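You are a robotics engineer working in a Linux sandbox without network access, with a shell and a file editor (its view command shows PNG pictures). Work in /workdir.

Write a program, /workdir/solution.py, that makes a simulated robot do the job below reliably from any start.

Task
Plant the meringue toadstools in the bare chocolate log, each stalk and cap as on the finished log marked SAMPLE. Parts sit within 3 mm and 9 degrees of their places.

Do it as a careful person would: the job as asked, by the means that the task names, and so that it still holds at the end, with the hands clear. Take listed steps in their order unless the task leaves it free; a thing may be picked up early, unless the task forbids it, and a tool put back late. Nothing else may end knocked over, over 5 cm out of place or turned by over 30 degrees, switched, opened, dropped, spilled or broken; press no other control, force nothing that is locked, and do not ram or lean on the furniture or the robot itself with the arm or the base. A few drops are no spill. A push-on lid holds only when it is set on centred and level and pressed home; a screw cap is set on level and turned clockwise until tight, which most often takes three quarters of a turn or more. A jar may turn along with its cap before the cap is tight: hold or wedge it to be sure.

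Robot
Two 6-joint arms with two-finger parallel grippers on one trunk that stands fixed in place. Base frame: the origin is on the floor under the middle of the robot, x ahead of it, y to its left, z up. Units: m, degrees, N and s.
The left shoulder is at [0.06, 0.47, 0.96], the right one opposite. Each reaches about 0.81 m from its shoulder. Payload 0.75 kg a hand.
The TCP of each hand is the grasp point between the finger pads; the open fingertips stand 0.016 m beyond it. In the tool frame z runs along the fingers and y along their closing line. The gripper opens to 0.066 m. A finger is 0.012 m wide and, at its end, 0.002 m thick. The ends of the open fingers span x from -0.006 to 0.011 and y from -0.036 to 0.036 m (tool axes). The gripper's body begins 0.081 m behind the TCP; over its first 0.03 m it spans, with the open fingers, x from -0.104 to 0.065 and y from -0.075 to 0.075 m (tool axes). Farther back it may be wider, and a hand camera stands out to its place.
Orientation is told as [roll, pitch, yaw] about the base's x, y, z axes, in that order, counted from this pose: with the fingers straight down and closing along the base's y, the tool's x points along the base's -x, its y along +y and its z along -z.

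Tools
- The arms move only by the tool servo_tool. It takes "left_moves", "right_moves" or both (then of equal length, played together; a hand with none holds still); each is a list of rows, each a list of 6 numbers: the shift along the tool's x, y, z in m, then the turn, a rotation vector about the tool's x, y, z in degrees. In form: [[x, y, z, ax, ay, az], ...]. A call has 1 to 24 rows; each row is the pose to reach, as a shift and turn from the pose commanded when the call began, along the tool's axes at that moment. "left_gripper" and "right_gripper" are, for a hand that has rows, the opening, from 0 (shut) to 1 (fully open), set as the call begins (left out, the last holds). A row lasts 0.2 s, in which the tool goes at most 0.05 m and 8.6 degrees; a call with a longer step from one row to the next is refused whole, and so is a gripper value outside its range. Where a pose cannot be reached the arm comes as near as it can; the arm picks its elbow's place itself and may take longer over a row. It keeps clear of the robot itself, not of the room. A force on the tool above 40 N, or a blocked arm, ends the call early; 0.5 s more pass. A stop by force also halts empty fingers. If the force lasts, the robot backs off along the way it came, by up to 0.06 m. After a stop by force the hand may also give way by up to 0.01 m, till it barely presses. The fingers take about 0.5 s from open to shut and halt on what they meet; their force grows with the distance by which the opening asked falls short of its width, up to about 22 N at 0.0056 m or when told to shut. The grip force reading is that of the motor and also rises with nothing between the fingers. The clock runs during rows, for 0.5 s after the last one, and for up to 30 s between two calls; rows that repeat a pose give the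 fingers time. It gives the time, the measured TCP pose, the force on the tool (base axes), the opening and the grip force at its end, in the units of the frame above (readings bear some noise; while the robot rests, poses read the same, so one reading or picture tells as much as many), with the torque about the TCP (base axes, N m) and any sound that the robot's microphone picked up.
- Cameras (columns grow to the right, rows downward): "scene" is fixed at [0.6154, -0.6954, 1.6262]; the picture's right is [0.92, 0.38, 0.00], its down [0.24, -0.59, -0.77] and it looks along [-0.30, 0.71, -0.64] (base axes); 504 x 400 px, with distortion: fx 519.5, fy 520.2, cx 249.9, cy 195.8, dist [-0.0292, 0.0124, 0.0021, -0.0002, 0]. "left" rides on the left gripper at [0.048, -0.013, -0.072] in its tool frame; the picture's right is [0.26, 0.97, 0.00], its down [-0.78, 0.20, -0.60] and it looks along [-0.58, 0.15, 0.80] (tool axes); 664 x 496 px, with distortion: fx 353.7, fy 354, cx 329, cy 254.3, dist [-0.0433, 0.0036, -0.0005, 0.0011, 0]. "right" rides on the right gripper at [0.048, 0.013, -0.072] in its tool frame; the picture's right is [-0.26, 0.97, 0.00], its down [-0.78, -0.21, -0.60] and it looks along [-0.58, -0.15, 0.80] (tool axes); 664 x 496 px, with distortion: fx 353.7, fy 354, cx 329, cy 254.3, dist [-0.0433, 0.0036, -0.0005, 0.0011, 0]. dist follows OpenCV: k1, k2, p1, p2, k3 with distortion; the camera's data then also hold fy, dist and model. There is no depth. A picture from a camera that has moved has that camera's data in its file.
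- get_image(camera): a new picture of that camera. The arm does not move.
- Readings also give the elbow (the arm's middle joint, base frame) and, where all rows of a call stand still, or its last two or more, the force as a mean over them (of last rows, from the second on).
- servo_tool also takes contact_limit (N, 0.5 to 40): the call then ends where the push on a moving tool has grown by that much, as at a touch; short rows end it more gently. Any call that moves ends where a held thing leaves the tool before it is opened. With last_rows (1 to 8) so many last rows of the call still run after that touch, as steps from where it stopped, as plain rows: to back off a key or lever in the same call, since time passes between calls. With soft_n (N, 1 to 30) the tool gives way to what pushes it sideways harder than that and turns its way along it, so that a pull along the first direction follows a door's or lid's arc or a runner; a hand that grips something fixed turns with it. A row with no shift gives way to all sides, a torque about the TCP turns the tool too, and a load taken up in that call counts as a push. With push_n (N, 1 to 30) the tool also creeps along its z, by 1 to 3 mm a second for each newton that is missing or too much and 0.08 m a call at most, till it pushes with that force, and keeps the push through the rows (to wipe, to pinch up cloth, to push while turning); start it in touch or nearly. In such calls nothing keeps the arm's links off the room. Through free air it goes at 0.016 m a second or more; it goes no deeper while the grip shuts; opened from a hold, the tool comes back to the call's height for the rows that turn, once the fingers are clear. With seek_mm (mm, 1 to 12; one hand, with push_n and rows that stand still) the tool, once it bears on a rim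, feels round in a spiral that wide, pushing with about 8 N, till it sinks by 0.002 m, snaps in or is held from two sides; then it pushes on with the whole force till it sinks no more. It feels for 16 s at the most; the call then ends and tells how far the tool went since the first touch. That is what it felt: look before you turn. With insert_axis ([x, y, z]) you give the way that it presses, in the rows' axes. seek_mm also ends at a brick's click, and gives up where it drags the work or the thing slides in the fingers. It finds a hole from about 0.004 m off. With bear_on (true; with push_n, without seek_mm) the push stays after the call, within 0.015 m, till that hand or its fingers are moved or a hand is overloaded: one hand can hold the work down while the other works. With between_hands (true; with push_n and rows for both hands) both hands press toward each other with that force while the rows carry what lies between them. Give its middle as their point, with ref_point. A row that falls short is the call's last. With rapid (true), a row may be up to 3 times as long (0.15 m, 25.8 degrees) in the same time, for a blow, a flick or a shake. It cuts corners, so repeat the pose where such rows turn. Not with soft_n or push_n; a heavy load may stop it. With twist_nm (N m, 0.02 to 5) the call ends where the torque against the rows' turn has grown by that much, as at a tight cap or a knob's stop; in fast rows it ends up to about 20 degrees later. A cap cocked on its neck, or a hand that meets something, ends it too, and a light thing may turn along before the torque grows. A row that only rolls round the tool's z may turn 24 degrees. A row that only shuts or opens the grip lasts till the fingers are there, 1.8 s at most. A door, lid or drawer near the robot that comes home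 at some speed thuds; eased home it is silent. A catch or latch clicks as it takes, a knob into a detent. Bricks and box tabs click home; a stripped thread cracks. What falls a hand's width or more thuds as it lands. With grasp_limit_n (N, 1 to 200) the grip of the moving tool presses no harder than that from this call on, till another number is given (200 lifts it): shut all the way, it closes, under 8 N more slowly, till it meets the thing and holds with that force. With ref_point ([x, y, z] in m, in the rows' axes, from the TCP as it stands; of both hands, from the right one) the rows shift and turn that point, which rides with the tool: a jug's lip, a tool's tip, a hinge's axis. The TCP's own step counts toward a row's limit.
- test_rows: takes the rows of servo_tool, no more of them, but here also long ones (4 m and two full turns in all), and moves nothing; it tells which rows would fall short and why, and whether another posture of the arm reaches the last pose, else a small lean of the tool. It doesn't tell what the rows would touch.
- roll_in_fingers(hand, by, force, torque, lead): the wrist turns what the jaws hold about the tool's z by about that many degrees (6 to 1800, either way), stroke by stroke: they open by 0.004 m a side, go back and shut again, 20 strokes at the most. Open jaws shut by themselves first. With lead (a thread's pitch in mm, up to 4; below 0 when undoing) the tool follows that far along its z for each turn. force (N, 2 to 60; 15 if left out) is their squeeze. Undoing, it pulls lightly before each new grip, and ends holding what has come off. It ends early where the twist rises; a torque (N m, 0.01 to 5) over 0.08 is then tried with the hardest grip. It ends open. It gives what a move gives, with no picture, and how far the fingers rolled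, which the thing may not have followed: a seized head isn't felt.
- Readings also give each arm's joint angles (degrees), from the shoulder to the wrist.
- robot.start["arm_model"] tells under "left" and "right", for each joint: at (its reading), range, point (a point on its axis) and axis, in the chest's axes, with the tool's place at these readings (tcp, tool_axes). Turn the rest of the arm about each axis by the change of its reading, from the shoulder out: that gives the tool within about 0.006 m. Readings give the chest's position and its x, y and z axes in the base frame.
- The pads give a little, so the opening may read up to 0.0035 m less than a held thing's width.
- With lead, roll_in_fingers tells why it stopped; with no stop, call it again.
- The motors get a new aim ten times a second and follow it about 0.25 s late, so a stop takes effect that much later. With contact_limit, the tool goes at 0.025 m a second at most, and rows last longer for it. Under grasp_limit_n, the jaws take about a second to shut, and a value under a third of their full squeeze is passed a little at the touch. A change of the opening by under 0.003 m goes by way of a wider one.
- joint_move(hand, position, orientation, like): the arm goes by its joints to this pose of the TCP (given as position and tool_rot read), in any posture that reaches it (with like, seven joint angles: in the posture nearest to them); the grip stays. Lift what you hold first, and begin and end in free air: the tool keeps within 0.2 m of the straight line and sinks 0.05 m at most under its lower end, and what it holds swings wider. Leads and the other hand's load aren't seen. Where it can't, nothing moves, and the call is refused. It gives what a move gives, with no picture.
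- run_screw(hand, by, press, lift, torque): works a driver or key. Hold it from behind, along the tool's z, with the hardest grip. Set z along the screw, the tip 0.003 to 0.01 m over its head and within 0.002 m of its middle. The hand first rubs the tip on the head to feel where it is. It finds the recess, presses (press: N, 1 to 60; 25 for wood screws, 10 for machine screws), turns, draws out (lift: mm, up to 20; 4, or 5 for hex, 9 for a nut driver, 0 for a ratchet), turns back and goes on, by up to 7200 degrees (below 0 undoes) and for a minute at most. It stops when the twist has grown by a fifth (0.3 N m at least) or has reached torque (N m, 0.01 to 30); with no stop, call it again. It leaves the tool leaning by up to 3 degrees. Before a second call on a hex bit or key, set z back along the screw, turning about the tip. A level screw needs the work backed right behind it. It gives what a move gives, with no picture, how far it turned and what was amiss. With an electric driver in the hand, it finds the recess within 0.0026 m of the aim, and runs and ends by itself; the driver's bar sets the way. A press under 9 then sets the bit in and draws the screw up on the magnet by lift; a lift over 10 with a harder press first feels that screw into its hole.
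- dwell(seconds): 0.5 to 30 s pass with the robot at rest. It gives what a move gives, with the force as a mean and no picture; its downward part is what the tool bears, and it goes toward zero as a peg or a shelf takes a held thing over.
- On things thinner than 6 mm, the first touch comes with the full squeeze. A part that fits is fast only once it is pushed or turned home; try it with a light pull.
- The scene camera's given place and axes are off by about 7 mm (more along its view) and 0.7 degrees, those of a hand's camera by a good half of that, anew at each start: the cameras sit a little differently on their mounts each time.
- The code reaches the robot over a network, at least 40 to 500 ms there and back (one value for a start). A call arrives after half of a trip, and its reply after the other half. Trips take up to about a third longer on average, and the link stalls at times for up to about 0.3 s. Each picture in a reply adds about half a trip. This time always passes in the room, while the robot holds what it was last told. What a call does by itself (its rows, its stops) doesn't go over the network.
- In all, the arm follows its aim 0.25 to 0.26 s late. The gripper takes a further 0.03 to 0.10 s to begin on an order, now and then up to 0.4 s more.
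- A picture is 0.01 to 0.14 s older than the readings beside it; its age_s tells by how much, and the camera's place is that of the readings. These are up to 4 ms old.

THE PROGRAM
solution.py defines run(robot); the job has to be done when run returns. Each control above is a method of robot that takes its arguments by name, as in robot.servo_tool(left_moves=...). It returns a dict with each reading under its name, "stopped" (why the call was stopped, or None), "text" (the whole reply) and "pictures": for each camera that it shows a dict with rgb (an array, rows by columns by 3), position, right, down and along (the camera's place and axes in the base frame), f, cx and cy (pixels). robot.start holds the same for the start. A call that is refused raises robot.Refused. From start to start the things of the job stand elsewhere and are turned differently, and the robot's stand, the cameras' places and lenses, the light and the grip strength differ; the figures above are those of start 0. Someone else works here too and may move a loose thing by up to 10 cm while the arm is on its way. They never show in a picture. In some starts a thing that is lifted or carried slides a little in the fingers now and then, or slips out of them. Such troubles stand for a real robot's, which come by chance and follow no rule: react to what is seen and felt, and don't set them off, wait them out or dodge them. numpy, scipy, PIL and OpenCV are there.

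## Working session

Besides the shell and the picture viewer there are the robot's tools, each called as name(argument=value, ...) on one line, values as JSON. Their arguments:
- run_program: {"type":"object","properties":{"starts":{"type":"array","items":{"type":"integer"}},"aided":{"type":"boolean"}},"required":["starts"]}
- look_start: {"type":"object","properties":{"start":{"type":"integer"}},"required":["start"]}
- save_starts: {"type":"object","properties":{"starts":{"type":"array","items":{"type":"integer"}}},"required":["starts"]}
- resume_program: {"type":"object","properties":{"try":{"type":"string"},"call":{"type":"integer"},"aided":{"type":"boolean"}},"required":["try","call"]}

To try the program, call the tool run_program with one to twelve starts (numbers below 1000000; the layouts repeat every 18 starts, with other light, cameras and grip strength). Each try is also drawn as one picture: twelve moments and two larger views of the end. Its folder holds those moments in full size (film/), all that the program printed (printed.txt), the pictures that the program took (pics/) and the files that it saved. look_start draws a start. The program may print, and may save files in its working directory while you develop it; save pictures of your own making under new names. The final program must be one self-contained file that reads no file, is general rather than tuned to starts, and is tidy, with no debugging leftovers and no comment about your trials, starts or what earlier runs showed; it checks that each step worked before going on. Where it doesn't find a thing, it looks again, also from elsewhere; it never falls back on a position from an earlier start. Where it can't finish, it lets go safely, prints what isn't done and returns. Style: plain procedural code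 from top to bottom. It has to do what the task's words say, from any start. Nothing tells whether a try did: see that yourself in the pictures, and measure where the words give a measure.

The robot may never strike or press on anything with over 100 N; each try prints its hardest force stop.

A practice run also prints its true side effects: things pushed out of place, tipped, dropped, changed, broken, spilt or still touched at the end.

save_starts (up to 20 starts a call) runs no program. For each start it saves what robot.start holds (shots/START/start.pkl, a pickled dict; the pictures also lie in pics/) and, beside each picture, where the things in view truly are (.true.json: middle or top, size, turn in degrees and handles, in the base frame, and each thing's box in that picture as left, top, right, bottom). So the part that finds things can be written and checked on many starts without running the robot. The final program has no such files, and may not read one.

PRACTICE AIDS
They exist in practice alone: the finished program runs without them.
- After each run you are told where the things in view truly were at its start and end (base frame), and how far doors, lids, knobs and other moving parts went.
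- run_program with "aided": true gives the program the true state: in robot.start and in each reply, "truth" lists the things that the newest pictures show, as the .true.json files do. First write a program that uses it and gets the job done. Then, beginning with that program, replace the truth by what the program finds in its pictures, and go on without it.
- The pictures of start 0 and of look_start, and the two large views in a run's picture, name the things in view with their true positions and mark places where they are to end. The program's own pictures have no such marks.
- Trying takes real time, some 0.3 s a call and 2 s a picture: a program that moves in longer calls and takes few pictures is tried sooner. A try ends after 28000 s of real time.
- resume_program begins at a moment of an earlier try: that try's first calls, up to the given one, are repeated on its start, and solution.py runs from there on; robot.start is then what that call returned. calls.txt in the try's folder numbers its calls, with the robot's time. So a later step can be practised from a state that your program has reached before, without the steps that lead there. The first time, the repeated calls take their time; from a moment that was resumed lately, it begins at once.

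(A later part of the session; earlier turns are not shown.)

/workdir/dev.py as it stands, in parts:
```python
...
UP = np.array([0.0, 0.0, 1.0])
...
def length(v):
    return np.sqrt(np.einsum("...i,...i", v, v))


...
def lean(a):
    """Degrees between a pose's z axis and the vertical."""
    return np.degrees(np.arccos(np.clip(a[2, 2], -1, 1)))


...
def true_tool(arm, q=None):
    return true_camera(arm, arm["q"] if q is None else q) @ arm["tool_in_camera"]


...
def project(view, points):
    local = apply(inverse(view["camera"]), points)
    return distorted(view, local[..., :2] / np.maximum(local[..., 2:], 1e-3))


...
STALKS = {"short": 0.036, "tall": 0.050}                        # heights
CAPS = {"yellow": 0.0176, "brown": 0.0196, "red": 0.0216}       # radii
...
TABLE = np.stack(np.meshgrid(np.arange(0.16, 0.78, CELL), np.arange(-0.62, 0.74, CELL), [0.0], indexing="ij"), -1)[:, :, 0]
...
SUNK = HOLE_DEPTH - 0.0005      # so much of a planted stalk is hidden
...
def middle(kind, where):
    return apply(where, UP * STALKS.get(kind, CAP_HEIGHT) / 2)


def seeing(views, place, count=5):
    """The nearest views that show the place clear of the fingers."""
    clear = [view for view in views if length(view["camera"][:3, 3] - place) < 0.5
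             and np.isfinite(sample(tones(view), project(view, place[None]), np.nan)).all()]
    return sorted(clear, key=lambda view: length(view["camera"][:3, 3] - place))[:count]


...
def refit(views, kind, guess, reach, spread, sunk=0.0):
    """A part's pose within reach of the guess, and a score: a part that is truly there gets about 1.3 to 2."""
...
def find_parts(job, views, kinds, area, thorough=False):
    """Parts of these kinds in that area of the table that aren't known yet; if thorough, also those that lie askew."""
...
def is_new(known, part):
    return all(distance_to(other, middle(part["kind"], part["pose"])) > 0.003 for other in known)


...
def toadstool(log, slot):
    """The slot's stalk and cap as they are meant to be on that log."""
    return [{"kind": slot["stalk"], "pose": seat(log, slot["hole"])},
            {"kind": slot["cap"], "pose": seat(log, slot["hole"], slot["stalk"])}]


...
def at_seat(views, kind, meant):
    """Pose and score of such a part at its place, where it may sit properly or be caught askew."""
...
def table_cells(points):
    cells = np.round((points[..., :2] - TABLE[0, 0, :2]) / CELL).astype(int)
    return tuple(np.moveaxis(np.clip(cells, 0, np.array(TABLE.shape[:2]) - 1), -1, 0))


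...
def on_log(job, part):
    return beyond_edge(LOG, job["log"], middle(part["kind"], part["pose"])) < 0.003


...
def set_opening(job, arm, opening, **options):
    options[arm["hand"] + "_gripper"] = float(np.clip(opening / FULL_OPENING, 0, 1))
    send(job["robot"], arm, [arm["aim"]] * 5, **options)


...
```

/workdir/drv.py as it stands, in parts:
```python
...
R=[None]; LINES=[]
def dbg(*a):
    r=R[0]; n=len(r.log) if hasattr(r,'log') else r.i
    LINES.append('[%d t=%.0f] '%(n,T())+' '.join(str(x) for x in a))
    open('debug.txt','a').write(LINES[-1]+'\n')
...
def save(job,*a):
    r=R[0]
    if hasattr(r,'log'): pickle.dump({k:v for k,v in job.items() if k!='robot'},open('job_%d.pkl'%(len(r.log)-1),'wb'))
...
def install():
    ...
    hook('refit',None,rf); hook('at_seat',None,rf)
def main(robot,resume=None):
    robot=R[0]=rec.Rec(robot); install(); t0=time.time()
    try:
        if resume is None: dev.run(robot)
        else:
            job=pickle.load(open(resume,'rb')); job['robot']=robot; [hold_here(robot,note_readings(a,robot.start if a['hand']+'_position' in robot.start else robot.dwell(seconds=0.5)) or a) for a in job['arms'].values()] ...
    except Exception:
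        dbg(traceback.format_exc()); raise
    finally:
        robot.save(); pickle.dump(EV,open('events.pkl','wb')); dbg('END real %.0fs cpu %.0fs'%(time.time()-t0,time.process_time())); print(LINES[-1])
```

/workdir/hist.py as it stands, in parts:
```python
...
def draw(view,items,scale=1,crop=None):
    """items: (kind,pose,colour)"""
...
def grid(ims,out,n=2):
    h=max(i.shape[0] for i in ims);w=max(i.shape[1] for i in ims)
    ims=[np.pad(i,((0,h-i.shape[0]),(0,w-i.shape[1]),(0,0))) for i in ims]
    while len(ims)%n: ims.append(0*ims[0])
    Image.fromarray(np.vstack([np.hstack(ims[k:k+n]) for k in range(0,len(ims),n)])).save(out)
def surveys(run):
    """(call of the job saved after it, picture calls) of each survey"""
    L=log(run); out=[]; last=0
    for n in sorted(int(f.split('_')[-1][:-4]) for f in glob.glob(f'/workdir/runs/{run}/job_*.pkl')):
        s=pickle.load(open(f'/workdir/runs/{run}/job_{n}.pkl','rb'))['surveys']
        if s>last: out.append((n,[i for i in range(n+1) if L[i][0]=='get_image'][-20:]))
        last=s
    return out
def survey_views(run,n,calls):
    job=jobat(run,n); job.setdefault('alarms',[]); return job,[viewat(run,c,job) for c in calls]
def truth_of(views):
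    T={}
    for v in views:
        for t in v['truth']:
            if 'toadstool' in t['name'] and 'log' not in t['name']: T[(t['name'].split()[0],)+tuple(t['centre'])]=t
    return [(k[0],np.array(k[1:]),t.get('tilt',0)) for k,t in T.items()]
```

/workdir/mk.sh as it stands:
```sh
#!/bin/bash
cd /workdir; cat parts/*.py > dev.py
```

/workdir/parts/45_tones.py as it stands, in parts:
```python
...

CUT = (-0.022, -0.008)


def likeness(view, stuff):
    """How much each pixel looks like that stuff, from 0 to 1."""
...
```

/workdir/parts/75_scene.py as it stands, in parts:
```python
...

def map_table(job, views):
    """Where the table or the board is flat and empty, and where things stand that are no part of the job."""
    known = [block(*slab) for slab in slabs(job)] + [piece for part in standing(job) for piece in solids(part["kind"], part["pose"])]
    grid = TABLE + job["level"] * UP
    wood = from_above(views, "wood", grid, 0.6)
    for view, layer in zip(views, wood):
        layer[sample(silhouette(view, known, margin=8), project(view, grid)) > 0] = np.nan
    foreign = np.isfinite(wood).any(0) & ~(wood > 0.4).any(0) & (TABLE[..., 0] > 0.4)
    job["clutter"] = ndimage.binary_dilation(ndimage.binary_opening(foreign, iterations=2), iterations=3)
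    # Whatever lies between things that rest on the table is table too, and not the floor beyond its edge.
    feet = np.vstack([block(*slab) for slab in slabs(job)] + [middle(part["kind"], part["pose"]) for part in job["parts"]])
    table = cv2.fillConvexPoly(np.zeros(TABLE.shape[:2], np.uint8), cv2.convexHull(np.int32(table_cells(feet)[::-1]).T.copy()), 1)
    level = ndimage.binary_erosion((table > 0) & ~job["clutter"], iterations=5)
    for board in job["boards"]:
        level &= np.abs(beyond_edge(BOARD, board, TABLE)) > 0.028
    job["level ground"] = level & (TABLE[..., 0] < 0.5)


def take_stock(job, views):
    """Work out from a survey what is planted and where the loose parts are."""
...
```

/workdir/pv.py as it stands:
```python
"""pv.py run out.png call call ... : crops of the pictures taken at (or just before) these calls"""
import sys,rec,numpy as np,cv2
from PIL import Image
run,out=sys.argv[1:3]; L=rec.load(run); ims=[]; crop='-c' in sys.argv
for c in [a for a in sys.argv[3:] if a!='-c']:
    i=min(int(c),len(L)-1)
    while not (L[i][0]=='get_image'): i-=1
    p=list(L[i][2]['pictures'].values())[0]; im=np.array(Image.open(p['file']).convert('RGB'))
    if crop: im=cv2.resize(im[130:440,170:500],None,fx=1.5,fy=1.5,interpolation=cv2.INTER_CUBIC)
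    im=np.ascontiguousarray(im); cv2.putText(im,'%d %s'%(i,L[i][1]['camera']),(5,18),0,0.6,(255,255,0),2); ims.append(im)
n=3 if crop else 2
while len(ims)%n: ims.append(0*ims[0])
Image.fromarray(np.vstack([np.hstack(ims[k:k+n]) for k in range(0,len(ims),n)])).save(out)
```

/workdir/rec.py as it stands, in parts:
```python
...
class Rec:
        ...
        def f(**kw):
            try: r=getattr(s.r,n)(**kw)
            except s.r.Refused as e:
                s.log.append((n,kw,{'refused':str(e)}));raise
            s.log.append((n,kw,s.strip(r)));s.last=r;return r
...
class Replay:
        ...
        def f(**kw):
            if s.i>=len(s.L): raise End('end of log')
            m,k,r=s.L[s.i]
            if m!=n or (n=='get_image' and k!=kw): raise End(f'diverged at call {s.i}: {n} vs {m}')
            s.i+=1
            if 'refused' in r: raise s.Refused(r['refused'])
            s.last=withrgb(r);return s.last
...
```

```bash
cd /workdir; python - <<'E'
def sub(f,a,b):
    s=open(f).read(); assert s.count(a)==1,(f,a,s.count(a)); open(f,'w').write(s.replace(a,b))
T='parts/45_tones.py'
sub(T,'*CUT)','-0.02, -0.007)')
sub(T,'CUT = (-0.022, -0.008)\n\n\n','')
E
./mk.sh; cat > an49.py <<'E'
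"""all stalk candidates of first surveys vs truth"""
from hist import *
import sys
for run in sys.argv[1:]:
    n,calls=surveys(run)[0]; job,views=survey_views(run,n,calls); T=[t for t in truth_of(views) if t[0] in STALKS]
    job['parts']=[]; seen=[]; f=dev.part_at; last=[]
    def g(*a):
        r=f(*a); seen.append(r); return r
    dev.part_at=g; found=find_parts(job,views,list(STALKS),TABLE[...,0]<.7); dev.part_at=f
    def match(p): return min(T,key=lambda t:length(t[1]-middle(p['kind'],p['pose'])))
    good=[p for p in found if match(p)[0]==p['kind'] and length(match(p)[1]-middle(p['kind'],p['pose']))<.012]
    best=[max(a,b,key=lambda p:p['score']) for a,b in zip(seen[::2],seen[1::2])]
    other=sorted([p for p in best if not any(p is q for q in good) and is_new(good,p)],key=lambda p:-p['score'])
    rank=max(i for i,p in enumerate(best) if any(p is q for q in good))
    margin=min(abs(a['score']-b['score']) for a,b in zip(seen[::2],seen[1::2]) if any(q is a or q is b for q in good))
    print(run,len(good),'of',len(T),'min %.2f last rank %d kind margin %.2f'%(min(p['score'] for p in good),rank,margin),'false',[('%.2f'%p['score'],p['kind'][0],(middle(p['kind'],p['pose'])*1000).round().astype(int).tolist()) for p in other[:2]],flush=True)
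E
(python an49.py $(ls runs | grep -E '^018_|^019_start1[123]') > v/o1.txt & python an49.py $(ls runs | grep -E '^021_|^019_start(9|14|15)') > v/o2.txt; wait); cat v/o1.txt v/o2.txt
```

```text
018_start10 5 of 5 min 1.60 last rank 4 kind margin 0.35 false [('0.96', 't', [636, 454, 909]), ('0.95', 't', [453, 243, 906])]
018_start3 5 of 5 min 1.50 last rank 5 kind margin 0.19 false [('1.02', 's', [450, 447, 906]), ('1.00', 't', [633, 380, 907])]
018_start4 5 of 5 min 1.55 last rank 4 kind margin 0.14 false [('1.26', 's', [658, -606, 912]), ('0.97', 's', [401, -202, 907])]
018_start6 5 of 5 min 1.53 last rank 5 kind margin 0.17 false [('1.07', 's', [450, 452, 907]), ('1.07', 's', [637, -455, 914])]
018_start7 5 of 5 min 1.60 last rank 5 kind margin 0.25 false [('1.15', 's', [649, -561, 915]), ('1.00', 's', [456, 335, 911])]
018_start8 5 of 5 min 1.74 last rank 4 kind margin 0.27 false [('1.10', 's', [634, -460, 908]), ('1.05', 't', [641, -459, 906])]
019_start11 5 of 5 min 1.42 last rank 4 kind margin 0.20 false [('1.07', 's', [641, -610, 909]), ('0.91', 't', [633, 506, 901])]
019_start12 5 of 5 min 1.56 last rank 4 kind margin 0.29 false [('0.94', 's', [454, 238, 910]), ('0.93', 's', [638, 456, 907])]
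019_start13 5 of 5 min 1.42 last rank 4 kind margin 0.17 false [('1.07', 's', [599, -578, 915]), ('1.07', 's', [466, 335, 907])]
019_start14 5 of 5 min 1.53 last rank 5 kind margin 0.24 false [('1.17', 's', [659, -462, 908]), ('0.97', 't', [683, 390, 903])]
019_start15 5 of 5 min 1.48 last rank 4 kind margin 0.15 false [('1.06', 's', [633, -464, 911]), ('1.00', 's', [638, 371, 906])]
019_start9 5 of 5 min 1.41 last rank 8 kind margin 0.21 false [('1.09', 's', [454, 533, 903]), ('1.07', 's', [596, -372, 906])]
021_start16 5 of 5 min 1.42 last rank 6 kind margin 0.15 false [('1.11', 's', [449, 433, 910]), ('1.11', 't', [448, 455, 907])]
021_start17 5 of 5 min 1.54 last rank 4 kind margin 0.28 false [('1.09', 's', [502, 247, 910]), ('1.06', 's', [686, 458, 909])]
021_start18 5 of 5 min 1.66 last rank 5 kind margin 0.34 false [('1.10', 's', [641, -466, 908]), ('1.02', 's', [455, 444, 905])]
021_start19 5 of 5 min 1.60 last rank 4 kind margin 0.15 false [('1.13', 's', [642, -561, 917]), ('1.05', 's', [655, -565, 912])]
021_start20 5 of 5 min 1.49 last rank 5 kind margin 0.27 false [('1.29', 's', [651, -476, 907]), ('1.13', 's', [700, -465, 906])]
021_start23 5 of 5 min 1.56 last rank 4 kind margin 0.19 false [('1.00', 's', [500, 321, 901]), ('0.85', 't', [675, 475, 905])]
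```

```bash
cd /workdir; python - <<'E'
def sub(f,a,b):
    s=open(f).read(); assert s.count(a)==1,(f,a,s.count(a)); open(f,'w').write(s.replace(a,b))
sub('parts/75_scene.py','''    map_table(job, views)
    job["sure"] = True''','''    map_table(job, views)
    # A doubtful find among things that are no part of the job is most likely one of them.
    near_clutter = ndimage.binary_dilation(job["clutter"], iterations=3)
    job["parts"] = [part for part in job["parts"]
                    if part["score"] > 1.4 or on_log(job, part) or not near_clutter[table_cells(part["pose"][:3, 3])]]
    job["sure"] = True''')
E
./mk.sh; cat > an50.py <<'E'
from hist import *
import sys
run=sys.argv[1]; n,calls=surveys(run)[0]; job,views=survey_views(run,n,calls); take_stock(job,views)
print(run,[(p['kind'],'%.2f'%p['score']) for p in job['parts']])
im=np.uint8(np.stack([job['clutter']*255,job['level ground']*120,0*job['clutter']],-1))
for p in job['parts']: im[table_cells(p['pose'][:3,3])]=255
Image.fromarray(im).resize((im.shape[1]*2,im.shape[0]*2),0).save('v/c_%s.png'%run)
E
python an50.py 018_start4 & python an50.py 021_start20; wait
```

```text
018_start4 [('tall', '1.67'), ('tall', '1.70'), ('tall', '1.55'), ('short', '1.85'), ('short', '1.84'), ('short', '1.26'), ('yellow', '1.87'), ('yellow', '1.81'), ('brown', '1.54'), ('red', '1.87'), ('red', '1.87')]
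021_start20 [('tall', '1.84'), ('short', '1.51'), ('tall', '1.82'), ('tall', '1.80'), ('tall', '1.43'), ('short', '1.49'), ('yellow', '1.85'), ('yellow', '1.85'), ('brown', '1.73'), ('red', '1.88'), ('red', '1.85')]
```

```bash
cd /workdir; python - <<'E'
s=open('drv.py').read()
s=s.replace('''def main(robot,resume=None):
    robot=R[0]=rec.Rec(robot); install(); t0=time.time()
''','''def inject(count):
    """practice only: let the part fall during some carries"""
    import zlib
    rng=np.random.default_rng(zlib.crc32(os.getcwd().encode())); when=set(rng.choice(11,count,replace=False).tolist()); st={'n':-1,'armed':False}
    d=dev.deliver; f=dev.follow
    def deliver(job,*a):
        st['n']+=1; st['armed']=st['n'] in when; st['job']=job; return d(job,*a)
    def follow(robot,arm,path,learn=True):
        if st['armed'] and arm['load']:
            st['armed']=False; k=int(rng.integers(1,len(path))); f(robot,arm,path[:k],False)
            dbg('DROP',arm['load']['kind'],'at',true_tool(arm)[:3,3]*1000)
            dev.set_opening(st['job'],arm,0.066); dev.set_opening(st['job'],arm,0); return 'dropped'
        return f(robot,arm,path,learn)
    dev.deliver=deliver; dev.follow=follow
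def main(robot,resume=None,drops=0):
    robot=R[0]=rec.Rec(robot); install(); t0=time.time()
    if drops: inject(drops)
''')
open('drv.py','w').write(s)
E
cat > solution.py <<'E'
import sys; sys.path.insert(0,'/workdir')
import drv
def run(robot):
    drv.main(robot, drops=3)
E
```

```text
(no output)
```

run_program(starts=[21,24,25,27,29,30], aided=true)

```text
start 21: the program ran to its end; ended at 1244 s after 532 calls; force stops 0; side effects: none; picture: runs/022_start21/film.png
truly, at the start (base frame, m): bare chocolate log middle [0.578, 0.098, 0.918], turned 75.0 degrees; tall toadstool stalk middle [0.475, -0.161, 0.925], turned -126.0 degrees; red toadstool cap middle [0.313, -0.02, 0.917], turned -47.0 degrees; short toadstool stalk middle [0.277, 0.071, 0.926], turned -152.0 degrees; yellow toadstool cap middle [0.285, -0.165, 0.909], turned -13.0 degrees; tall toadstool stalk middle [0.394, 0.319, 0.925], turned 82.0 degrees; brown toadstool cap middle [0.281, 0.17, 0.917], turned -125.0 degrees; short toadstool stalk middle [0.446, 0.091, 0.918], turned -159.0 degrees; red toadstool cap middle [0.443, 0.157, 0.909], turned 132.0 degrees; tall toadstool stalk middle [0.355, 0.352, 0.925], turned 157.0 degrees; yellow toadstool cap middle [0.435, -0.02, 0.909], turned 97.0 degrees; marble meringue board middle [0.335, 0.09, 0.904], turned -90.0 degrees; finished toadstool log middle [0.5, 0.44, 0.941], turned -90.0 degrees
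truly, at the end (base frame, m): bare chocolate log middle [0.578, 0.098, 0.918], turned 75.0 degrees; tall toadstool stalk middle [0.547, 0.006, 0.947], turned -156.0 degrees; red toadstool cap middle [0.547, 0.006, 0.973], turned -38.0 degrees; short toadstool stalk middle [0.598, 0.143, 0.94], turned -133.0 degrees; yellow toadstool cap middle [0.574, 0.049, 0.959], turned 7.0 degrees; tall toadstool stalk middle [0.594, 0.192, 0.947], turned 92.0 degrees; brown toadstool cap middle [0.57, 0.1, 0.973], turned -70.0 degrees; short toadstool stalk middle [0.574, 0.049, 0.94], turned -129.0 degrees; red toadstool cap middle [0.597, 0.143, 0.959], turned 80.0 degrees; tall toadstool stalk middle [0.57, 0.1, 0.947], turned 156.0 degrees; yellow toadstool cap middle [0.595, 0.192, 0.973], turned 118.0 degrees; finished toadstool log middle [0.5, 0.44, 0.941], turned -90.0 degrees; brown food colour cap middle [0.595, -0.463, 0.965], turned -90.0 degrees; brown food colour bottle middle [0.595, -0.463, 0.932], turned -90.0 degrees
calibration: 95% of 4960 sightings fit, views off the model by 0.2 mm
sample: yellow on tall, red on short, brown on tall, yellow on short, red on tall
red cap: it slipped out of the fingers
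brown cap: it slipped out of the fingers
brown cap: it slipped out of the fingers
all five toadstools are planted as on the sample
[533 t=1244] END real 1823s cpu 274s

start 24: the program ran to its end; ended at 1462 s after 532 calls; force stops 0; side effects: none; picture: runs/022_start24/film.png
truly, at the start (base frame, m): bare chocolate log middle [0.475, 0.114, 0.918], turned -89.0 degrees; tall toadstool stalk middle [0.246, 0.253, 0.925], turned -22.0 degrees; red toadstool cap middle [0.333, 0.021, 0.917], turned 172.0 degrees; short toadstool stalk middle [0.278, -0.131, 0.918], turned -106.0 degrees; yellow toadstool cap middle [0.346, -0.069, 0.917], turned 15.0 degrees; tall toadstool stalk middle [0.301, 0.166, 0.933], turned -56.0 degrees; brown toadstool cap middle [0.614, 0.167, 0.909], turned -118.0 degrees; short toadstool stalk middle [0.249, -0.009, 0.918], turned 9.0 degrees; red toadstool cap middle [0.544, -0.079, 0.909], turned -155.0 degrees; tall toadstool stalk middle [0.378, -0.245, 0.925], turned -68.0 degrees; yellow toadstool cap middle [0.353, 0.169, 0.917], turned -71.0 degrees; marble meringue board middle [0.335, 0.09, 0.904], turned -90.0 degrees; finished toadstool log middle [0.5, 0.44, 0.941], turned -90.0 degrees
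truly, at the end (base frame, m): bare chocolate log middle [0.475, 0.114, 0.918], turned -89.0 degrees; tall toadstool stalk middle [0.48, 0.211, 0.947], turned -3.0 degrees; red toadstool cap middle [0.48, 0.211, 0.973], turned -178.0 degrees; yellow toadstool cap middle [0.485, 0.02, 0.973], turned 26.0 degrees; tall toadstool stalk middle [0.482, 0.114, 0.947], turned -57.0 degrees; brown toadstool cap middle [0.482, 0.113, 0.973], turned -119.0 degrees; short toadstool stalk middle [0.465, 0.162, 0.94], turned 39.0 degrees; red toadstool cap middle [0.469, 0.066, 0.959], turned -135.0 degrees; tall toadstool stalk middle [0.485, 0.019, 0.947], turned -60.0 degrees; yellow toadstool cap middle [0.466, 0.162, 0.959], turned -41.0 degrees; finished toadstool log middle [0.5, 0.44, 0.941], turned -90.0 degrees; brown food colour cap middle [0.595, -0.463, 0.965], turned -90.0 degrees; brown food colour bottle middle [0.595, -0.463, 0.932], turned -90.0 degrees
calibration: 93% of 5188 sightings fit, views off the model by 0.3 mm
sample: yellow on tall, red on short, brown on tall, yellow on short, red on tall
short stalk: it slipped out of the fingers
tall stalk: it slipped out of the fingers
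red cap: it slipped out of the fingers
all five toadstools are planted as on the sample
[533 t=1462] END real 2034s cpu 277s

start 25: the program ran to its end; ended at 1245 s after 531 calls; force stops 0; side effects: none; picture: runs/022_start25/film.png
truly, at the start (base frame, m): bare chocolate log middle [0.49, 0.01, 0.918], turned -90.0 degrees; tall toadstool stalk middle [0.616, 0.069, 0.925], turned 71.0 degrees; red toadstool cap middle [0.466, -0.179, 0.909], turned -37.0 degrees; short toadstool stalk middle [0.37, 0.038, 0.926], turned -118.0 degrees; yellow toadstool cap middle [0.274, -0.241, 0.909], turned 8.0 degrees; tall toadstool stalk middle [0.417, 0.222, 0.925], turned -137.0 degrees; brown toadstool cap middle [0.344, -0.112, 0.917], turned -63.0 degrees; short toadstool stalk middle [0.395, -0.271, 0.918], turned 62.0 degrees; red toadstool cap middle [0.361, 0.304, 0.909], turned -115.0 degrees; tall toadstool stalk middle [0.411, -0.155, 0.925], turned -95.0 degrees; yellow toadstool cap middle [0.258, 0.019, 0.914], turned -96.0 degrees; marble meringue board middle [0.335, -0.01, 0.904], turned -90.0 degrees; finished toadstool log middle [0.5, 0.34, 0.941], turned -90.0 degrees
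truly, at the end (base frame, m): bare chocolate log middle [0.49, 0.01, 0.918], turned -90.0 degrees; tall toadstool stalk middle [0.498, 0.01, 0.947], turned 61.0 degrees; red toadstool cap middle [0.483, -0.038, 0.959], turned -71.0 degrees; short toadstool stalk middle [0.482, 0.059, 0.94], turned -107.0 degrees; yellow toadstool cap middle [0.499, -0.086, 0.973], turned -8.0 degrees; tall toadstool stalk middle [0.498, 0.105, 0.947], turned -138.0 degrees; brown toadstool cap middle [0.497, 0.01, 0.973], turned -52.0 degrees; short toadstool stalk middle [0.483, -0.038, 0.94], turned 82.0 degrees; red toadstool cap middle [0.498, 0.105, 0.973], turned -135.0 degrees; tall toadstool stalk middle [0.498, -0.087, 0.947], turned -94.0 degrees; yellow toadstool cap middle [0.482, 0.059, 0.959], turned -22.0 degrees; brown food colour cap middle [0.595, -0.563, 0.965], turned -90.0 degrees; finished toadstool log middle [0.5, 0.34, 0.941], turned -90.0 degrees; brown food colour bottle middle [0.595, -0.563, 0.932], turned -90.0 degrees
calibration: 92% of 5276 sightings fit, views off the model by 0.3 mm
sample: yellow on tall, red on short, brown on tall, yellow on short, red on tall
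yellow cap: it slipped out of the fingers
red cap: it slipped out of the fingers
yellow cap: it slipped out of the fingers
all five toadstools are planted as on the sample
[532 t=1245] END real 1752s cpu 241s

start 27: the program ran to its end; ended at 2307 s after 873 calls; force stops 0; side effects: none; picture: runs/022_start27/film.png
truly, at the start (base frame, m): bare chocolate log middle [0.573, 0.298, 0.918], turned -1.0 degrees; tall toadstool stalk middle [0.317, 0.021, 0.933], turned 82.0 degrees; red toadstool cap middle [0.388, -0.005, 0.914], turned -36.0 degrees; short toadstool stalk middle [0.295, 0.11, 0.926], turned 178.0 degrees; yellow toadstool cap middle [0.384, 0.172, 0.917], turned 72.0 degrees; tall toadstool stalk middle [0.246, 0.141, 0.925], turned -77.0 degrees; brown toadstool cap middle [0.312, 0.182, 0.917], turned -55.0 degrees; short toadstool stalk middle [0.332, 0.079, 0.926], turned 149.0 degrees; red toadstool cap middle [0.479, 0.003, 0.909], turned -55.0 degrees; tall toadstool stalk middle [0.368, 0.425, 0.925], turned -130.0 degrees; yellow toadstool cap middle [0.354, -0.089, 0.909], turned -26.0 degrees; marble meringue board middle [0.335, 0.19, 0.904], turned -90.0 degrees; brown food colour cap middle [0.596, -0.363, 0.965], turned -90.0 degrees; finished toadstool log middle [0.5, 0.54, 0.941], turned -90.0 degrees; brown food colour bottle middle [0.596, -0.363, 0.932], turned -90.0 degrees
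truly, at the end (base frame, m): bare chocolate log middle [0.573, 0.298, 0.918], turned -1.0 degrees; tall toadstool stalk middle [0.669, 0.304, 0.947], turned -106.0 degrees; red toadstool cap middle [0.62, 0.289, 0.959], turned 46.0 degrees; yellow toadstool cap middle [0.526, 0.291, 0.959], turned 92.0 degrees; tall toadstool stalk middle [0.477, 0.308, 0.947], turned -38.0 degrees; brown toadstool cap middle [0.573, 0.305, 0.973], turned -25.0 degrees; red toadstool cap middle [0.477, 0.308, 0.973], turned -25.0 degrees; tall toadstool stalk middle [0.573, 0.306, 0.947], turned -130.0 degrees; yellow toadstool cap middle [0.669, 0.304, 0.973], turned 17.0 degrees; finished toadstool log middle [0.5, 0.54, 0.941], turned -90.0 degrees; marble meringue board middle [0.335, 0.19, 0.904], turned -90.0 degrees; brown food colour bottle middle [0.596, -0.363, 0.932], turned -90.0 degrees
calibration: 97% of 4477 sightings fit, views off the model by 0.3 mm
sample: yellow on tall, red on short, brown on tall, yellow on short, red on tall
short stalk: it didn't go in
red cap: it slipped out of the fingers
yellow cap: it slipped out of the fingers
yellow cap: it slipped out of the fingers
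short stalk: it slid in the fingers
short stalk: it didn't stay where it was put
red cap: things have been moved
red cap: things have been moved
short stalk: things have been moved
short stalk: things have been moved
all five toadstools are planted as on the sample
[874 t=2307] END real 3171s cpu 422s

start 29: the program ran to its end; ended at 1434 s after 519 calls; force stops 0; side effects: none; picture: runs/022_start29/film.png
truly, at the start (base frame, m): bare chocolate log middle [0.558, -0.102, 0.918], turned -119.0 degrees; tall toadstool stalk middle [0.344, 0.052, 0.933], turned -66.0 degrees; red toadstool cap middle [0.312, -0.047, 0.917], turned 78.0 degrees; short toadstool stalk middle [0.323, -0.125, 0.926], turned 105.0 degrees; yellow toadstool cap middle [0.428, -0.31, 0.909], turned -141.0 degrees; tall toadstool stalk middle [0.38, -0.096, 0.933], turned 121.0 degrees; brown toadstool cap middle [0.341, 0.21, 0.909], turned 49.0 degrees; short toadstool stalk middle [0.296, -0.313, 0.918], turned -24.0 degrees; red toadstool cap middle [0.274, 0.075, 0.914], turned -38.0 degrees; tall toadstool stalk middle [0.349, 0.092, 0.933], turned 15.0 degrees; yellow toadstool cap middle [0.346, -0.195, 0.917], turned -30.0 degrees; marble meringue board middle [0.356, -0.078, 0.904], turned -88.0 degrees; finished toadstool log middle [0.5, 0.29, 0.941], turned -90.0 degrees
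truly, at the end (base frame, m): bare chocolate log middle [0.558, -0.102, 0.918], turned -119.0 degrees; tall toadstool stalk middle [0.518, -0.19, 0.947], turned -106.0 degrees; red toadstool cap middle [0.527, -0.14, 0.959], turned 68.0 degrees; short toadstool stalk middle [0.574, -0.057, 0.94], turned 115.0 degrees; yellow toadstool cap middle [0.518, -0.189, 0.973], turned -131.0 degrees; tall toadstool stalk middle [0.612, -0.022, 0.947], turned -15.0 degrees; brown toadstool cap middle [0.566, -0.106, 0.973], turned -1.0 degrees; short toadstool stalk middle [0.527, -0.14, 0.94], turned -16.0 degrees; red toadstool cap middle [0.612, -0.022, 0.973], turned -97.0 degrees; tall toadstool stalk middle [0.565, -0.106, 0.947], turned -17.0 degrees; yellow toadstool cap middle [0.574, -0.056, 0.959], turned 11.0 degrees; brown food colour cap middle [0.596, -0.613, 0.965], turned -90.0 degrees; finished toadstool log middle [0.5, 0.29, 0.941], turned -90.0 degrees; brown food colour bottle middle [0.596, -0.613, 0.932], turned -90.0 degrees
calibration: 90% of 5118 sightings fit, views off the model by 0.4 mm
sample: yellow on tall, red on short, brown on tall, yellow on short, red on tall
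tall stalk: it slipped out of the fingers
tall stalk: it slipped out of the fingers
red cap: it slipped out of the fingers
all five toadstools are planted as on the sample
[520 t=1434] END real 2072s cpu 351s

start 30: the program ran to its end; ended at 1474 s after 539 calls; force stops 0; side effects: none; picture: runs/022_start30/film.png
truly, at the start (base frame, m): bare chocolate log middle [0.529, -0.099, 0.918], turned 99.0 degrees; tall toadstool stalk middle [0.286, -0.254, 0.933], turned -55.0 degrees; red toadstool cap middle [0.39, -0.218, 0.917], turned -97.0 degrees; short toadstool stalk middle [0.356, 0.221, 0.918], turned 158.0 degrees; yellow toadstool cap middle [0.456, -0.37, 0.909], turned -41.0 degrees; tall toadstool stalk middle [0.411, -0.304, 0.925], turned 176.0 degrees; brown toadstool cap middle [0.382, 0.012, 0.917], turned 134.0 degrees; short toadstool stalk middle [0.25, -0.188, 0.918], turned 22.0 degrees; red toadstool cap middle [0.338, -0.069, 0.917], turned 42.0 degrees; tall toadstool stalk middle [0.261, 0.048, 0.925], turned 52.0 degrees; yellow toadstool cap middle [0.355, 0.138, 0.909], turned -173.0 degrees; marble meringue board middle [0.335, -0.11, 0.904], turned -90.0 degrees; finished toadstool log middle [0.5, 0.24, 0.941], turned -90.0 degrees
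truly, at the end (base frame, m): bare chocolate log middle [0.529, -0.099, 0.918], turned 99.0 degrees; tall toadstool stalk middle [0.521, -0.1, 0.947], turned -84.0 degrees; red toadstool cap middle [0.536, -0.195, 0.973], turned -107.0 degrees; yellow toadstool cap middle [0.545, -0.145, 0.959], turned 9.0 degrees; brown toadstool cap middle [0.521, -0.1, 0.973], turned 104.0 degrees; red toadstool cap middle [0.53, -0.05, 0.959], turned 22.0 degrees; tall toadstool stalk middle [0.506, -0.006, 0.947], turned 42.0 degrees; yellow toadstool cap middle [0.506, -0.006, 0.973], turned 157.0 degrees; brown food colour cap middle [0.596, -0.663, 0.965], turned -90.0 degrees; brown food colour bottle middle [0.596, -0.663, 0.932], turned -90.0 degrees; finished toadstool log middle [0.5, 0.24, 0.941], turned -90.0 degrees; squirrel lid middle [0.688, -0.544, 1.018], turned -90.0 degrees
calibration: 93% of 5447 sightings fit, views off the model by 0.2 mm
sample: yellow on tall, red on short, brown on tall, yellow on short, red on tall
short stalk: it slipped out of the fingers
short stalk: it slid in the fingers
short stalk: it slipped out of the fingers
tall stalk: it slipped out of the fingers
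all five toadstools are planted as on the sample
[540 t=1474] END real 2172s cpu 417s
```

```bash
cd /workdir; grep -E "PLAN|PRINT|no plan|stock|DROP" runs/022_start27/debug.txt | cut -c1-150 | tail -n +4
```

```text
[46 t=106] PLAN short at [292.6 110.1 924.7] lean 0 -> hole 3 by left cost 0.1 ease 0 tilt 15 open 32 (0s)
[73 t=196] PRINT short stalk: it didn't go in
[84 t=218] PLAN short at [329.4  78.9 924.8] lean 0 -> hole 1 by left cost 0.2 ease 0 tilt 25 open 32 (0s)
[105 t=269] PLAN tall at [243.4 141.4 923.9] lean 0 -> hole 4 by left cost 0.1 ease 0 tilt 15 open 32 (1s)
[127 t=322] PLAN tall at [366.8 423.9 923.2] lean 0 -> hole 2 by left cost 0.1 ease 0 tilt 15 open 32 (0s)
[151 t=375] PLAN tall at [314.3  21.1 931.1] lean 0 -> hole 0 by left cost 1.1 ease 0 tilt 30 open 32 (0s)
[173 t=426] PLAN yellow at [381.8 171.5 914.8] lean 0 -> hole 3 by left cost 0.2 ease 0 tilt 15 open 49 (1s)
[196 t=478] PLAN red at [384.9  -5.3 911. ] lean 14 -> hole 1 by left cost 0.3 ease 0 tilt 19 open 57 (0s)
[219 t=529] PLAN brown at [309.5 182.3 915.8] lean 0 -> hole 2 by left cost 0.2 ease 0 tilt 15 open 53 (0s)
[238 t=573] PLAN red at [475.8   2.5 906. ] lean 0 -> hole 4 by left cost 0.3 ease 0 tilt 30 open 57 (0s)
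[252 t=608] DROP red at [ 468.9  309.7 1020.6]
[254 t=615] PRINT red cap: it slipped out of the fingers
[299 t=725] stock (8s)
[299 t=725] PLAN yellow at [350.1 -88.6 906.9] lean 0 -> hole 0 by left cost 0.6 ease 0 tilt 35 open 49 (0s)
[312 t=775] DROP yellow at [ 595.3  164.2 1008.7]
[314 t=782] PRINT yellow cap: it slipped out of the fingers
[358 t=892] stock (8s)
[358 t=892] PLAN yellow at [599.2 159.4 905.2] lean 0 -> hole 0 by left cost 2.7 ease 0 tilt 45 open 49 (0s)
[374 t=942] DROP yellow at [587.8 159.5 939.7]
[376 t=949] PRINT yellow cap: it slipped out of the fingers
[420 t=1060] stock (7s)
[420 t=1060] PLAN red at [620.4 285.1 956. ] lean 13 -> spot [448.   96.  897.1] lean 0 by left cost 5.8 ease 0 tilt 33 open 57 (1s)
[445 t=1133] PLAN short at [671.9 300.2 944.3] lean 16 -> spot [300.  168.  908.2] lean 0 by left cost 15.1 ease 0 tilt 35 open 32 (3s)
[462 t=1185] PRINT short stalk: it slid in the fingers
[472 t=1212] PRINT short stalk: it didn't stay where it was put
[518 t=1327] stock (17s)
[518 t=1327] PLAN tall at [278.5 152.8 915.6] lean 93 -> hole 0 by left cost 2.0 ease 0 tilt 43 open 32 (0s)
[545 t=1419] PLAN red at [448.   95.9 906.7] lean 0 -> hole 1 by left cost 1.0 ease 0 tilt 30 open 57 (0s)
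[560 t=1456] PRINT red cap: things have been moved
[614 t=1592] stock (11s)
[614 t=1592] PLAN red at [354.9 -51.3 906.5] lean 0 -> hole 1 by left cost 1.0 ease 0 tilt 30 open 57 (0s)
[629 t=1647] PRINT red cap: things have been moved
[684 t=1784] stock (68s)
[684 t=1784] PLAN short at [667.7 302.3 948.4] lean 16 -> spot [336.  128.  907.7] lean 0 by left cost 8.5 ease 0 tilt 32 open 32 (2s)
[688 t=1824] PRINT short stalk: things have been moved
[734 t=1937] stock (9s)
[734 t=1937] PLAN short at [671.5 304.4 946.5] lean 17 -> spot [424.   52.  897.8] lean 0 by left cost 14.9 ease 0 tilt 32 open 32 (2s)
[738 t=1963] PRINT short stalk: things have been moved
[782 t=2074] stock (11s)
[782 t=2074] PLAN red at [458.3 111.8 907.3] lean 0 -> hole 1 by left cost 0.5 ease 0 tilt 25 open 57 (0s)
[807 t=2147] PLAN yellow at [596.6 158.9 905.2] lean 0 -> hole 0 by left cost 1.8 ease 0 tilt 35 open 49 (0s)
[830 t=2197] no plan (0s)
[874 t=2307] stock (6s)
[874 t=2307] no plan (0s)
[874 t=2307] PRINT all five toadstools are planted as on the sample
```

```bash
cd /workdir; grep -E "planted|part " runs/022_start27/debug.txt | awk '/planted/ || !/^\[46 /' | cut -c1-150; sed -n '/^\[545 /,/^\[562 /p;/^\[614 t=1592\] PLAN/,/^\[631 /p' runs/022_start27/debug.txt | cut -c1-140
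```

```text
[46 t=106]    planted [0, 0, 0, 0, 0] log [571.7 296.2 896.8] level 897.2
[299 t=725]    part yellow [350.1 -88.6 906.9] lean 0 score 1.87 float 0.7
[299 t=725]    planted [1, 2, 2, 2, 2] log [571.6 296.1 897.2] level 897.3
[358 t=892]    part yellow [599.2 159.4 905.2] lean 0 score 1.89 float -1.1
[358 t=892]    planted [1, 2, 2, 2, 2] log [572.  296.2 897. ] level 897.3
[420 t=1060]    part short [671.9 300.2 944.3] lean 16 score 1.65 float 0.0
[420 t=1060]    part red [620.4 285.1 956. ] lean 13 score 1.34 float 0.0
[420 t=1060]    part yellow [596.2 159.4 907. ] lean 0 score 1.91 float 1.0
[420 t=1060]    planted [0, 1, 2, 2, 2] log [571.8 295.9 896.8] level 897.1
[518 t=1327]    part tall [278.5 152.8 915.6] lean 93 score 1.55 float -1.1
[518 t=1327]    part yellow [596.7 159.4 906.2] lean 0 score 1.92 float -0.4
[518 t=1327]    part red [448.   95.9 906.7] lean 0 score 1.88 float 0.0
[518 t=1327]    planted [0, 1, 2, 2, 2] log [571.6 296.1 897.7] level 897.7
[614 t=1592]    part yellow [597.8 158.9 904.5] lean 0 score 1.89 float -1.4
[614 t=1592]    part red [354.9 -51.3 906.5] lean 0 score 1.85 float 0.5
[614 t=1592]    planted [1, 1, 2, 2, 2] log [572.  296.2 896.6] level 897.0
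[684 t=1784]    part short [667.7 302.3 948.4] lean 16 score 1.72 float 0.0
[684 t=1784]    part yellow [596.8 159.3 905.9] lean 0 score 1.90 float -0.3
[684 t=1784]    part red [459.3 111.4 905.9] lean 0 score 1.89 float -0.2
[684 t=1784]    planted [0, 0, 2, 2, 2] log [571.8 296.3 896.8] level 897.2
[734 t=1937]    part short [671.5 304.4 946.5] lean 17 score 1.60 float 0.0
[734 t=1937]    part yellow [595.3 159.7 907.8] lean 0 score 1.90 float 1.0
[734 t=1937]    part red [458.9 111.8 907. ] lean 0 score 1.85 float 0.2
[734 t=1937]    planted [0, 1, 2, 2, 2] log [571.  295.8 898.2] level 897.8
[782 t=2074]    part yellow [596.6 158.9 905.2] lean 0 score 1.77 float -0.8
[782 t=2074]    part red [458.3 111.8 907.3] lean 0 score 1.81 float 1.3
[782 t=2074]    planted [1, 1, 2, 2, 2] log [572.1 295.8 896.7] level 897.0
[874 t=2307]    planted [2, 2, 2, 2, 2] log [572.  296.1 896.9] level 897.0
[874 t=2307] PRINT all five toadstools are planted as on the sample
[545 t=1419]   fit[confirm] tall [-1.6  1.  -0.4] lean 0.3 score 1.56
[545 t=1419]   confirm True
[545 t=1419] PLAN red at [448.   95.9 906.7] lean 0 -> hole 1 by left cost 1.0 ease 0 tilt 30 open 57 (0s)
[549 t=1430]   fit[pick] red [0.  0.3 0.1] lean 0.0 score 1.68
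[551 t=1435]   fit[pick] red [-0.4  0.2  0.4] lean 0.2 score 1.76
[554 t=1441]   settle True calls 2 [ 0.4  0.1 -0.2 -0.1 -0.1  0.2]
[556 t=1447]   pick None open 40.8
[558 t=1452]   in_hand [-0.   0.1  0.7  0.5 -1.  -0.3] score 1.29 open 40.7 (0.1s)
[558 t=1452]   fit[locate_goal] short [-1.   0.5 -0.1] lean 0.4 score 1.21
[558 t=1452]   goal [-1.   0.6 -0.1] (0.3s)
[560 t=1456]   in_hand [-0.   0.2  0.7  0.9 -1.1 -0.5] score 1.34 open 40.7 (0.1s)
[560 t=1456]   fit[locate_goal] short [ 3.  -0.3 -0.2] lean 0.1 score 0.93
[560 t=1456]   goal None (0.4s)
[560 t=1456] PRINT red cap: things have been moved
[563 t=1465]   in_hand [ 0.6  0.4  0.9  2.1 -0.7 -1.2] score 1.27 open 40.7 (0.1s)
[563 t=1465]   goal [0. 0. 0.] (0.4s)
[565 t=1470]   in_hand [ 0.6  0.3  1.   2.  -0.9 -1.2] score 1.32 open 40.7 (0.1s)
[565 t=1470]   goal [0. 0. 0.] (0.0s)
[566 t=1472]   settle True calls 0 [ 0.1 -0.6 -0.4 -0.4 -0.1 -0. ]
[567 t=1475]   lower None [-0.6  1.1  1.4  0.4  0.1  0. ] tilt 29
[570 t=1482]   fit[confirm] red [-1.   0.5  0.3] lean 0.1 score 1.70
[570 t=1482]   confirm True
[614 t=1592] stock (11s)
[614 t=1592]    part yellow [597.8 158.9 904.5] lean 0 score 1.89 float -1.4
[614 t=1592]    part red [354.9 -51.3 906.5] lean 0 score 1.85 float 0.5
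[614 t=1592]    planted [1, 1, 2, 2, 2] log [572.  296.2 896.6] level 897.0
[614 t=1592] PLAN red at [354.9 -51.3 906.5] lean 0 -> hole 1 by left cost 1.0 ease 0 tilt 30 open 57 (0s)
[614 t=1592] PLAN red at [354.9 -51.3 906.5] lean 0 -> hole 1 by left cost 1.0 ease 0 tilt 30 open 57 (0s)
[618 t=1620]   fit[pick] red [-0.2  0.2  0. ] lean 0.0 score 1.72
[618 t=1620]   fit[pick] red [-0.2  0.2  0. ] lean 0.0 score 1.72
[620 t=1626]   fit[pick] red [-0.1  0.2  0.1] lean 0.1 score 1.77
[620 t=1626]   fit[pick] red [-0.1  0.2  0.1] lean 0.1 score 1.77
[624 t=1634]   settle True calls 3 [ 0.4 -0.2 -0.3  0.1 -0.2  0.1]
[624 t=1634]   settle True calls 3 [ 0.4 -0.2 -0.3  0.1 -0.2  0.1]
[626 t=1639]   pick None open 40.5
[626 t=1639]   pick None open 40.5
[629 t=1647]   in_hand [-0.4  0.1  0.6  0.1 -2.  -0. ] score 1.29 open 40.5 (0.1s)
[629 t=1647]   in_hand [-0.4  0.1  0.6  0.1 -2.  -0. ] score 1.29 open 40.5 (0.1s)
[629 t=1647]   fit[locate_goal] short [-0.2  0.2 -0.3] lean 0.4 score 1.14
[629 t=1647]   fit[locate_goal] short [-0.2  0.2 -0.3] lean 0.4 score 1.14
[629 t=1647]   goal None (0.3s)
[629 t=1647]   goal None (0.3s)
[629 t=1647] PRINT red cap: things have been moved
[629 t=1647] PRINT red cap: things have been moved
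[631 t=1653]   in_hand [-0.5  0.2  0.4  0.4 -1.6 -0.2] score 1.32 open 40.5 (0.1s)
[631 t=1653]   in_hand [-0.5  0.2  0.4  0.4 -1.6 -0.2] score 1.32 open 40.5 (0.1s)
[631 t=1653]   goal [0. 0. 0.] (0.4s)
[633 t=1658]   in_hand [-0.4  0.1  0.5  0.3 -1.8 -0.2] score 1.29 open 40.5 (0.1s)
[633 t=1658]   goal [0. 0. 0.] (0.0s)
[636 t=1664]   settle True calls 2 [ 0.4 -0.   1.3 -0.2 -0.3  0. ]
[637 t=1667]   lower None [-0.2 -0.2  0.5  0.   0.  -0. ] tilt 28
[640 t=1674]   fit[confirm] red [-0.5 -0.3  0.4] lean 0.0 score 1.69
[640 t=1674]   confirm True
[684 t=1784] stock (68s)
[684 t=1784]    part short [667.7 302.3 948.4] lean 16 score 1.72 float 0.0
[684 t=1784]    part yellow [596.8 159.3 905.9] lean 0 score 1.90 float -0.3
[684 t=1784]    part red [459.3 111.4 905.9] lean 0 score 1.89 float -0.2
[684 t=1784]    planted [0, 0, 2, 2, 2] log [571.8 296.3 896.8] level 897.2
[684 t=1784] PLAN short at [667.7 302.3 948.4] lean 16 -> spot [336.  128.  907.7] lean 0 by left cost 8.5 ease 0 tilt 32 open 32 (2s)
[688 t=1824]   fit[pick] short [ 0.9 -0.4 -0. ] lean 13.3 score 1.57
[688 t=1824]   intruded True (0.9s)
[688 t=1824]   pick things have been moved open 31.6
[688 t=1824] PRINT short stalk: things have been moved
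[734 t=1937] stock (9s)
[734 t=1937]    part short [671.5 304.4 946.5] lean 17 score 1.60 float 0.0
[734 t=1937]    part yellow [595.3 159.7 907.8] lean 0 score 1.90 float 1.0
[734 t=1937]    part red [458.9 111.8 907. ] lean 0 score 1.85 float 0.2
[734 t=1937]    planted [0, 1, 2, 2, 2] log [571.  295.8 898.2] level 897.8
[734 t=1937] PLAN short at [671.5 304.4 946.5] lean 17 -> spot [424.   52.  897.8] lean 0 by left cost 14.9 ease 0 tilt 32 open 32 (2s)
[738 t=1963]   fit[pick] short [-2.8 -0.9 -0.2] lean 15.7 score 0.92
[738 t=1963]   pick things have been moved open 31.6
[738 t=1963] PRINT short stalk: things have been moved
[782 t=2074] stock (11s)
[782 t=2074]    part yellow [596.6 158.9 905.2] lean 0 score 1.77 float -0.8
[782 t=2074]    part red [458.3 111.8 907.3] lean 0 score 1.81 float 1.3
[782 t=2074]    planted [1, 1, 2, 2, 2] log [572.1 295.8 896.7] level 897.0
[782 t=2074] PLAN red at [458.3 111.8 907.3] lean 0 -> hole 1 by left cost 0.5 ease 0 tilt 25 open 57 (0s)
[786 t=2101]   fit[pick] red [0.4 0.4 0.1] lean 0.0 score 1.70
[788 t=2106]   fit[pick] red [ 0.1  0.  -0.1] lean 0.2 score 1.79
[790 t=2111]   settle True calls 1 [ 0.4 -0.1 -0.7  0.1 -0.   0.1]
[792 t=2116]   pick None open 40.6
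[794 t=2121]   in_hand [-0.2  0.1  0.7  0.4 -1.7 -0.2] score 1.33 open 40.6 (0.1s)
[794 t=2121]   fit[locate_goal] short [ 0.4  0.3 -0.2] lean 0.4 score 1.49
[794 t=2121]   goal [ 0.3  0.4 -0.2] (0.3s)
[796 t=2124]   in_hand [-0.3  0.   0.7  0.5 -1.6 -0.2] score 1.36 open 40.6 (0.1s)
[796 t=2124]   fit[locate_goal] short [ 0.1  0.4 -0.2] lean 0.3 score 1.46
[796 t=2124]   goal [ 0.   0.5 -0.2] (0.4s)
[801 t=2135]   settle True calls 4 [-0.1 -0.2 -1.   0.3 -0.4 -1.2]
[803 t=2140]   lower None [-2.1  0.7  0.4  0.   1.3  1.1] tilt 24
[804 t=2140]   in_hand [-0.3  0.2  0.4  0.2 -1.5 -0.1] score 0.95 open 40.6 (1.4s)
[807 t=2147]   fit[confirm] red [-1.1  0.3  0.1] lean 0.2 score 1.49
[807 t=2147]   confirm True
[807 t=2147] PLAN yellow at [596.6 158.9 905.2] lean 0 -> hole 0 by left cost 1.8 ease 0 tilt 35 open 49 (0s)
[810 t=2153]   fit[pick] yellow [1.  0.5 0.4] lean 0.0 score 1.69
[812 t=2159]   fit[pick] yellow [-0.4  0.2  0. ] lean 0.1 score 1.77
[817 t=2169]   settle True calls 4 [ 0.4 -0.5  0.3  0.  -0.3  0. ]
[819 t=2174]   pick None open 33.2
[821 t=2178]   in_hand [-1.2  0.1 -0.5  0.1  0.5 -0.1] score 1.26 open 33.2 (0.1s)
[821 t=2178]   fit[locate_goal] tall [-1.   1.  -0.2] lean 0.4 score 1.63
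[821 t=2178]   goal [-1.2  0.9 -0.2] (0.3s)
[823 t=2182]   in_hand [-1.2  0.1 -0.5  0.2  0.4 -0.2] score 1.28 open 33.2 (0.1s)
[823 t=2182]   fit[locate_goal] tall [-1.   1.1 -0.2] lean 0.5 score 1.76
[823 t=2182]   goal [-1.2  1.1 -0.2] (0.4s)
[825 t=2187]   settle True calls 1 [ 0.6 -0.1 -0.  -0.3 -0.5  0.2]
[826 t=2190]   lower None [-1.4  0.  -0.7  0.5  1.2 -0.3] tilt 35
[827 t=2190]   in_hand [-1.1  0.1 -0.4  0.1  0.6 -0.1] score 1.30 open 33.2 (0.1s)
[830 t=2197]   fit[confirm] yellow [-0.5 -0.5  0.4] lean 0.3 score 1.65
[830 t=2197]   confirm True
[830 t=2197] no plan (0s)
[874 t=2307] stock (6s)
[874 t=2307]    planted [2, 2, 2, 2, 2] log [572.  296.1 896.9] level 897.0
[874 t=2307] no plan (0s)
[874 t=2307] PRINT all five toadstools are planted as on the sample
[874 t=2307] END real 3171s cpu 422s
```

```bash
cd /workdir; cat > an51.py <<'E'
from hist import *
import sys
run=sys.argv[1]; ims=[]
for arg in sys.argv[2:]:
    k,hole=map(int,arg.split(':')); n,calls=surveys(run)[k]; job,views=survey_views(run,n,calls); slot=job['slots'][hole]
    T=truth_of(views); meant=toadstool(job['log'],slot)
    print(n,[(t[0],(t[1]*1000).round().tolist(),t[2]) for t in T if length((t[1]-meant[0]['pose'][:3,3])[:2])<.02])
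    for step,kinds in((1,CAPS),(0,STALKS)):
        m=meant[step]; near=seeing(views,middle(m['kind'],m['pose']),6)
        for kind in kinds:
            w,s=at_seat(near,kind,m['pose']); p=refit(near,kind,m['pose'],0.004,np.r_[0.0015,0.0015,0.0006,[0.015]*3],SUNK*(kind in STALKS))
            print('   ',kind,len(near),'proper %.2f'%p[1],'best %.2f lean %.0f'%(s,lean(w)))
    near=seeing(views,middle(meant[0]['kind'],meant[0]['pose']),6); row=[]
    for v in near:
        u,w=project(v,middle(meant[0]['kind'],meant[0]['pose'])+.01*UP); x0,y0=int(np.clip(u-40,0,584)),int(np.clip(w-40,0,416))
        row.append(draw(v,[(p['kind'],p['pose'],(0,255,0)) for p in job['parts'] if on_log(job,p)],2.5,(x0,y0,x0+80,y0+80)))
    ims+=row+[0*row[0]]*(6-len(row))
grid(ims,'v/a2.png',6)
E
python an51.py 022_start27 3:0 3:1 6:0 6:1 7:0; python pv.py runs/022_start27 v/a3.png 558 560 629 794
```

```text
419 [('tall', [670.0, 304.0, 947.0], 0)]
    yellow 1 proper 0.00 best 0.00 lean 0
    brown 1 proper 0.00 best 0.00 lean 0
    red 1 proper 0.00 best 0.00 lean 0
    short 1 proper 1.12 best 1.65 lean 16
    tall 1 proper 1.64 best 1.64 lean 0
419 [('red', [621.0, 289.0, 959.0], 0), ('short', [620.0, 289.0, 940.0], 0)]
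    yellow 2 proper 0.00 best 0.00 lean 0
    brown 2 proper 0.00 best 0.00 lean 0
    red 2 proper 1.22 best 1.34 lean 13
    short 3 proper 0.00 best 0.00 lean 0
    tall 3 proper 0.00 best 0.00 lean 0
683 [('tall', [669.0, 304.0, 947.0], 0)]
    yellow 1 proper 0.00 best 0.00 lean 0
    brown 1 proper 0.00 best 0.00 lean 0
    red 1 proper 0.00 best 0.00 lean 0
    short 2 proper 1.26 best 1.72 lean 16
    tall 2 proper 1.70 best 1.70 lean 0
683 [('short', [621.0, 289.0, 940.0], 0)]
    yellow 1 proper 0.00 best 0.00 lean 0
    brown 1 proper 0.00 best 0.00 lean 0
    red 1 proper 0.00 best 0.00 lean 0
    short 1 proper 0.99 best 0.99 lean 0
    tall 1 proper 0.50 best 0.66 lean 37
733 [('tall', [669.0, 304.0, 947.0], 0)]
    yellow 1 proper 0.00 best 0.00 lean 0
    brown 1 proper 0.00 best 0.00 lean 0
    red 1 proper 0.00 best 0.00 lean 0
    short 1 proper 1.16 best 1.60 lean 17
    tall 1 proper 1.60 best 1.60 lean 0
```

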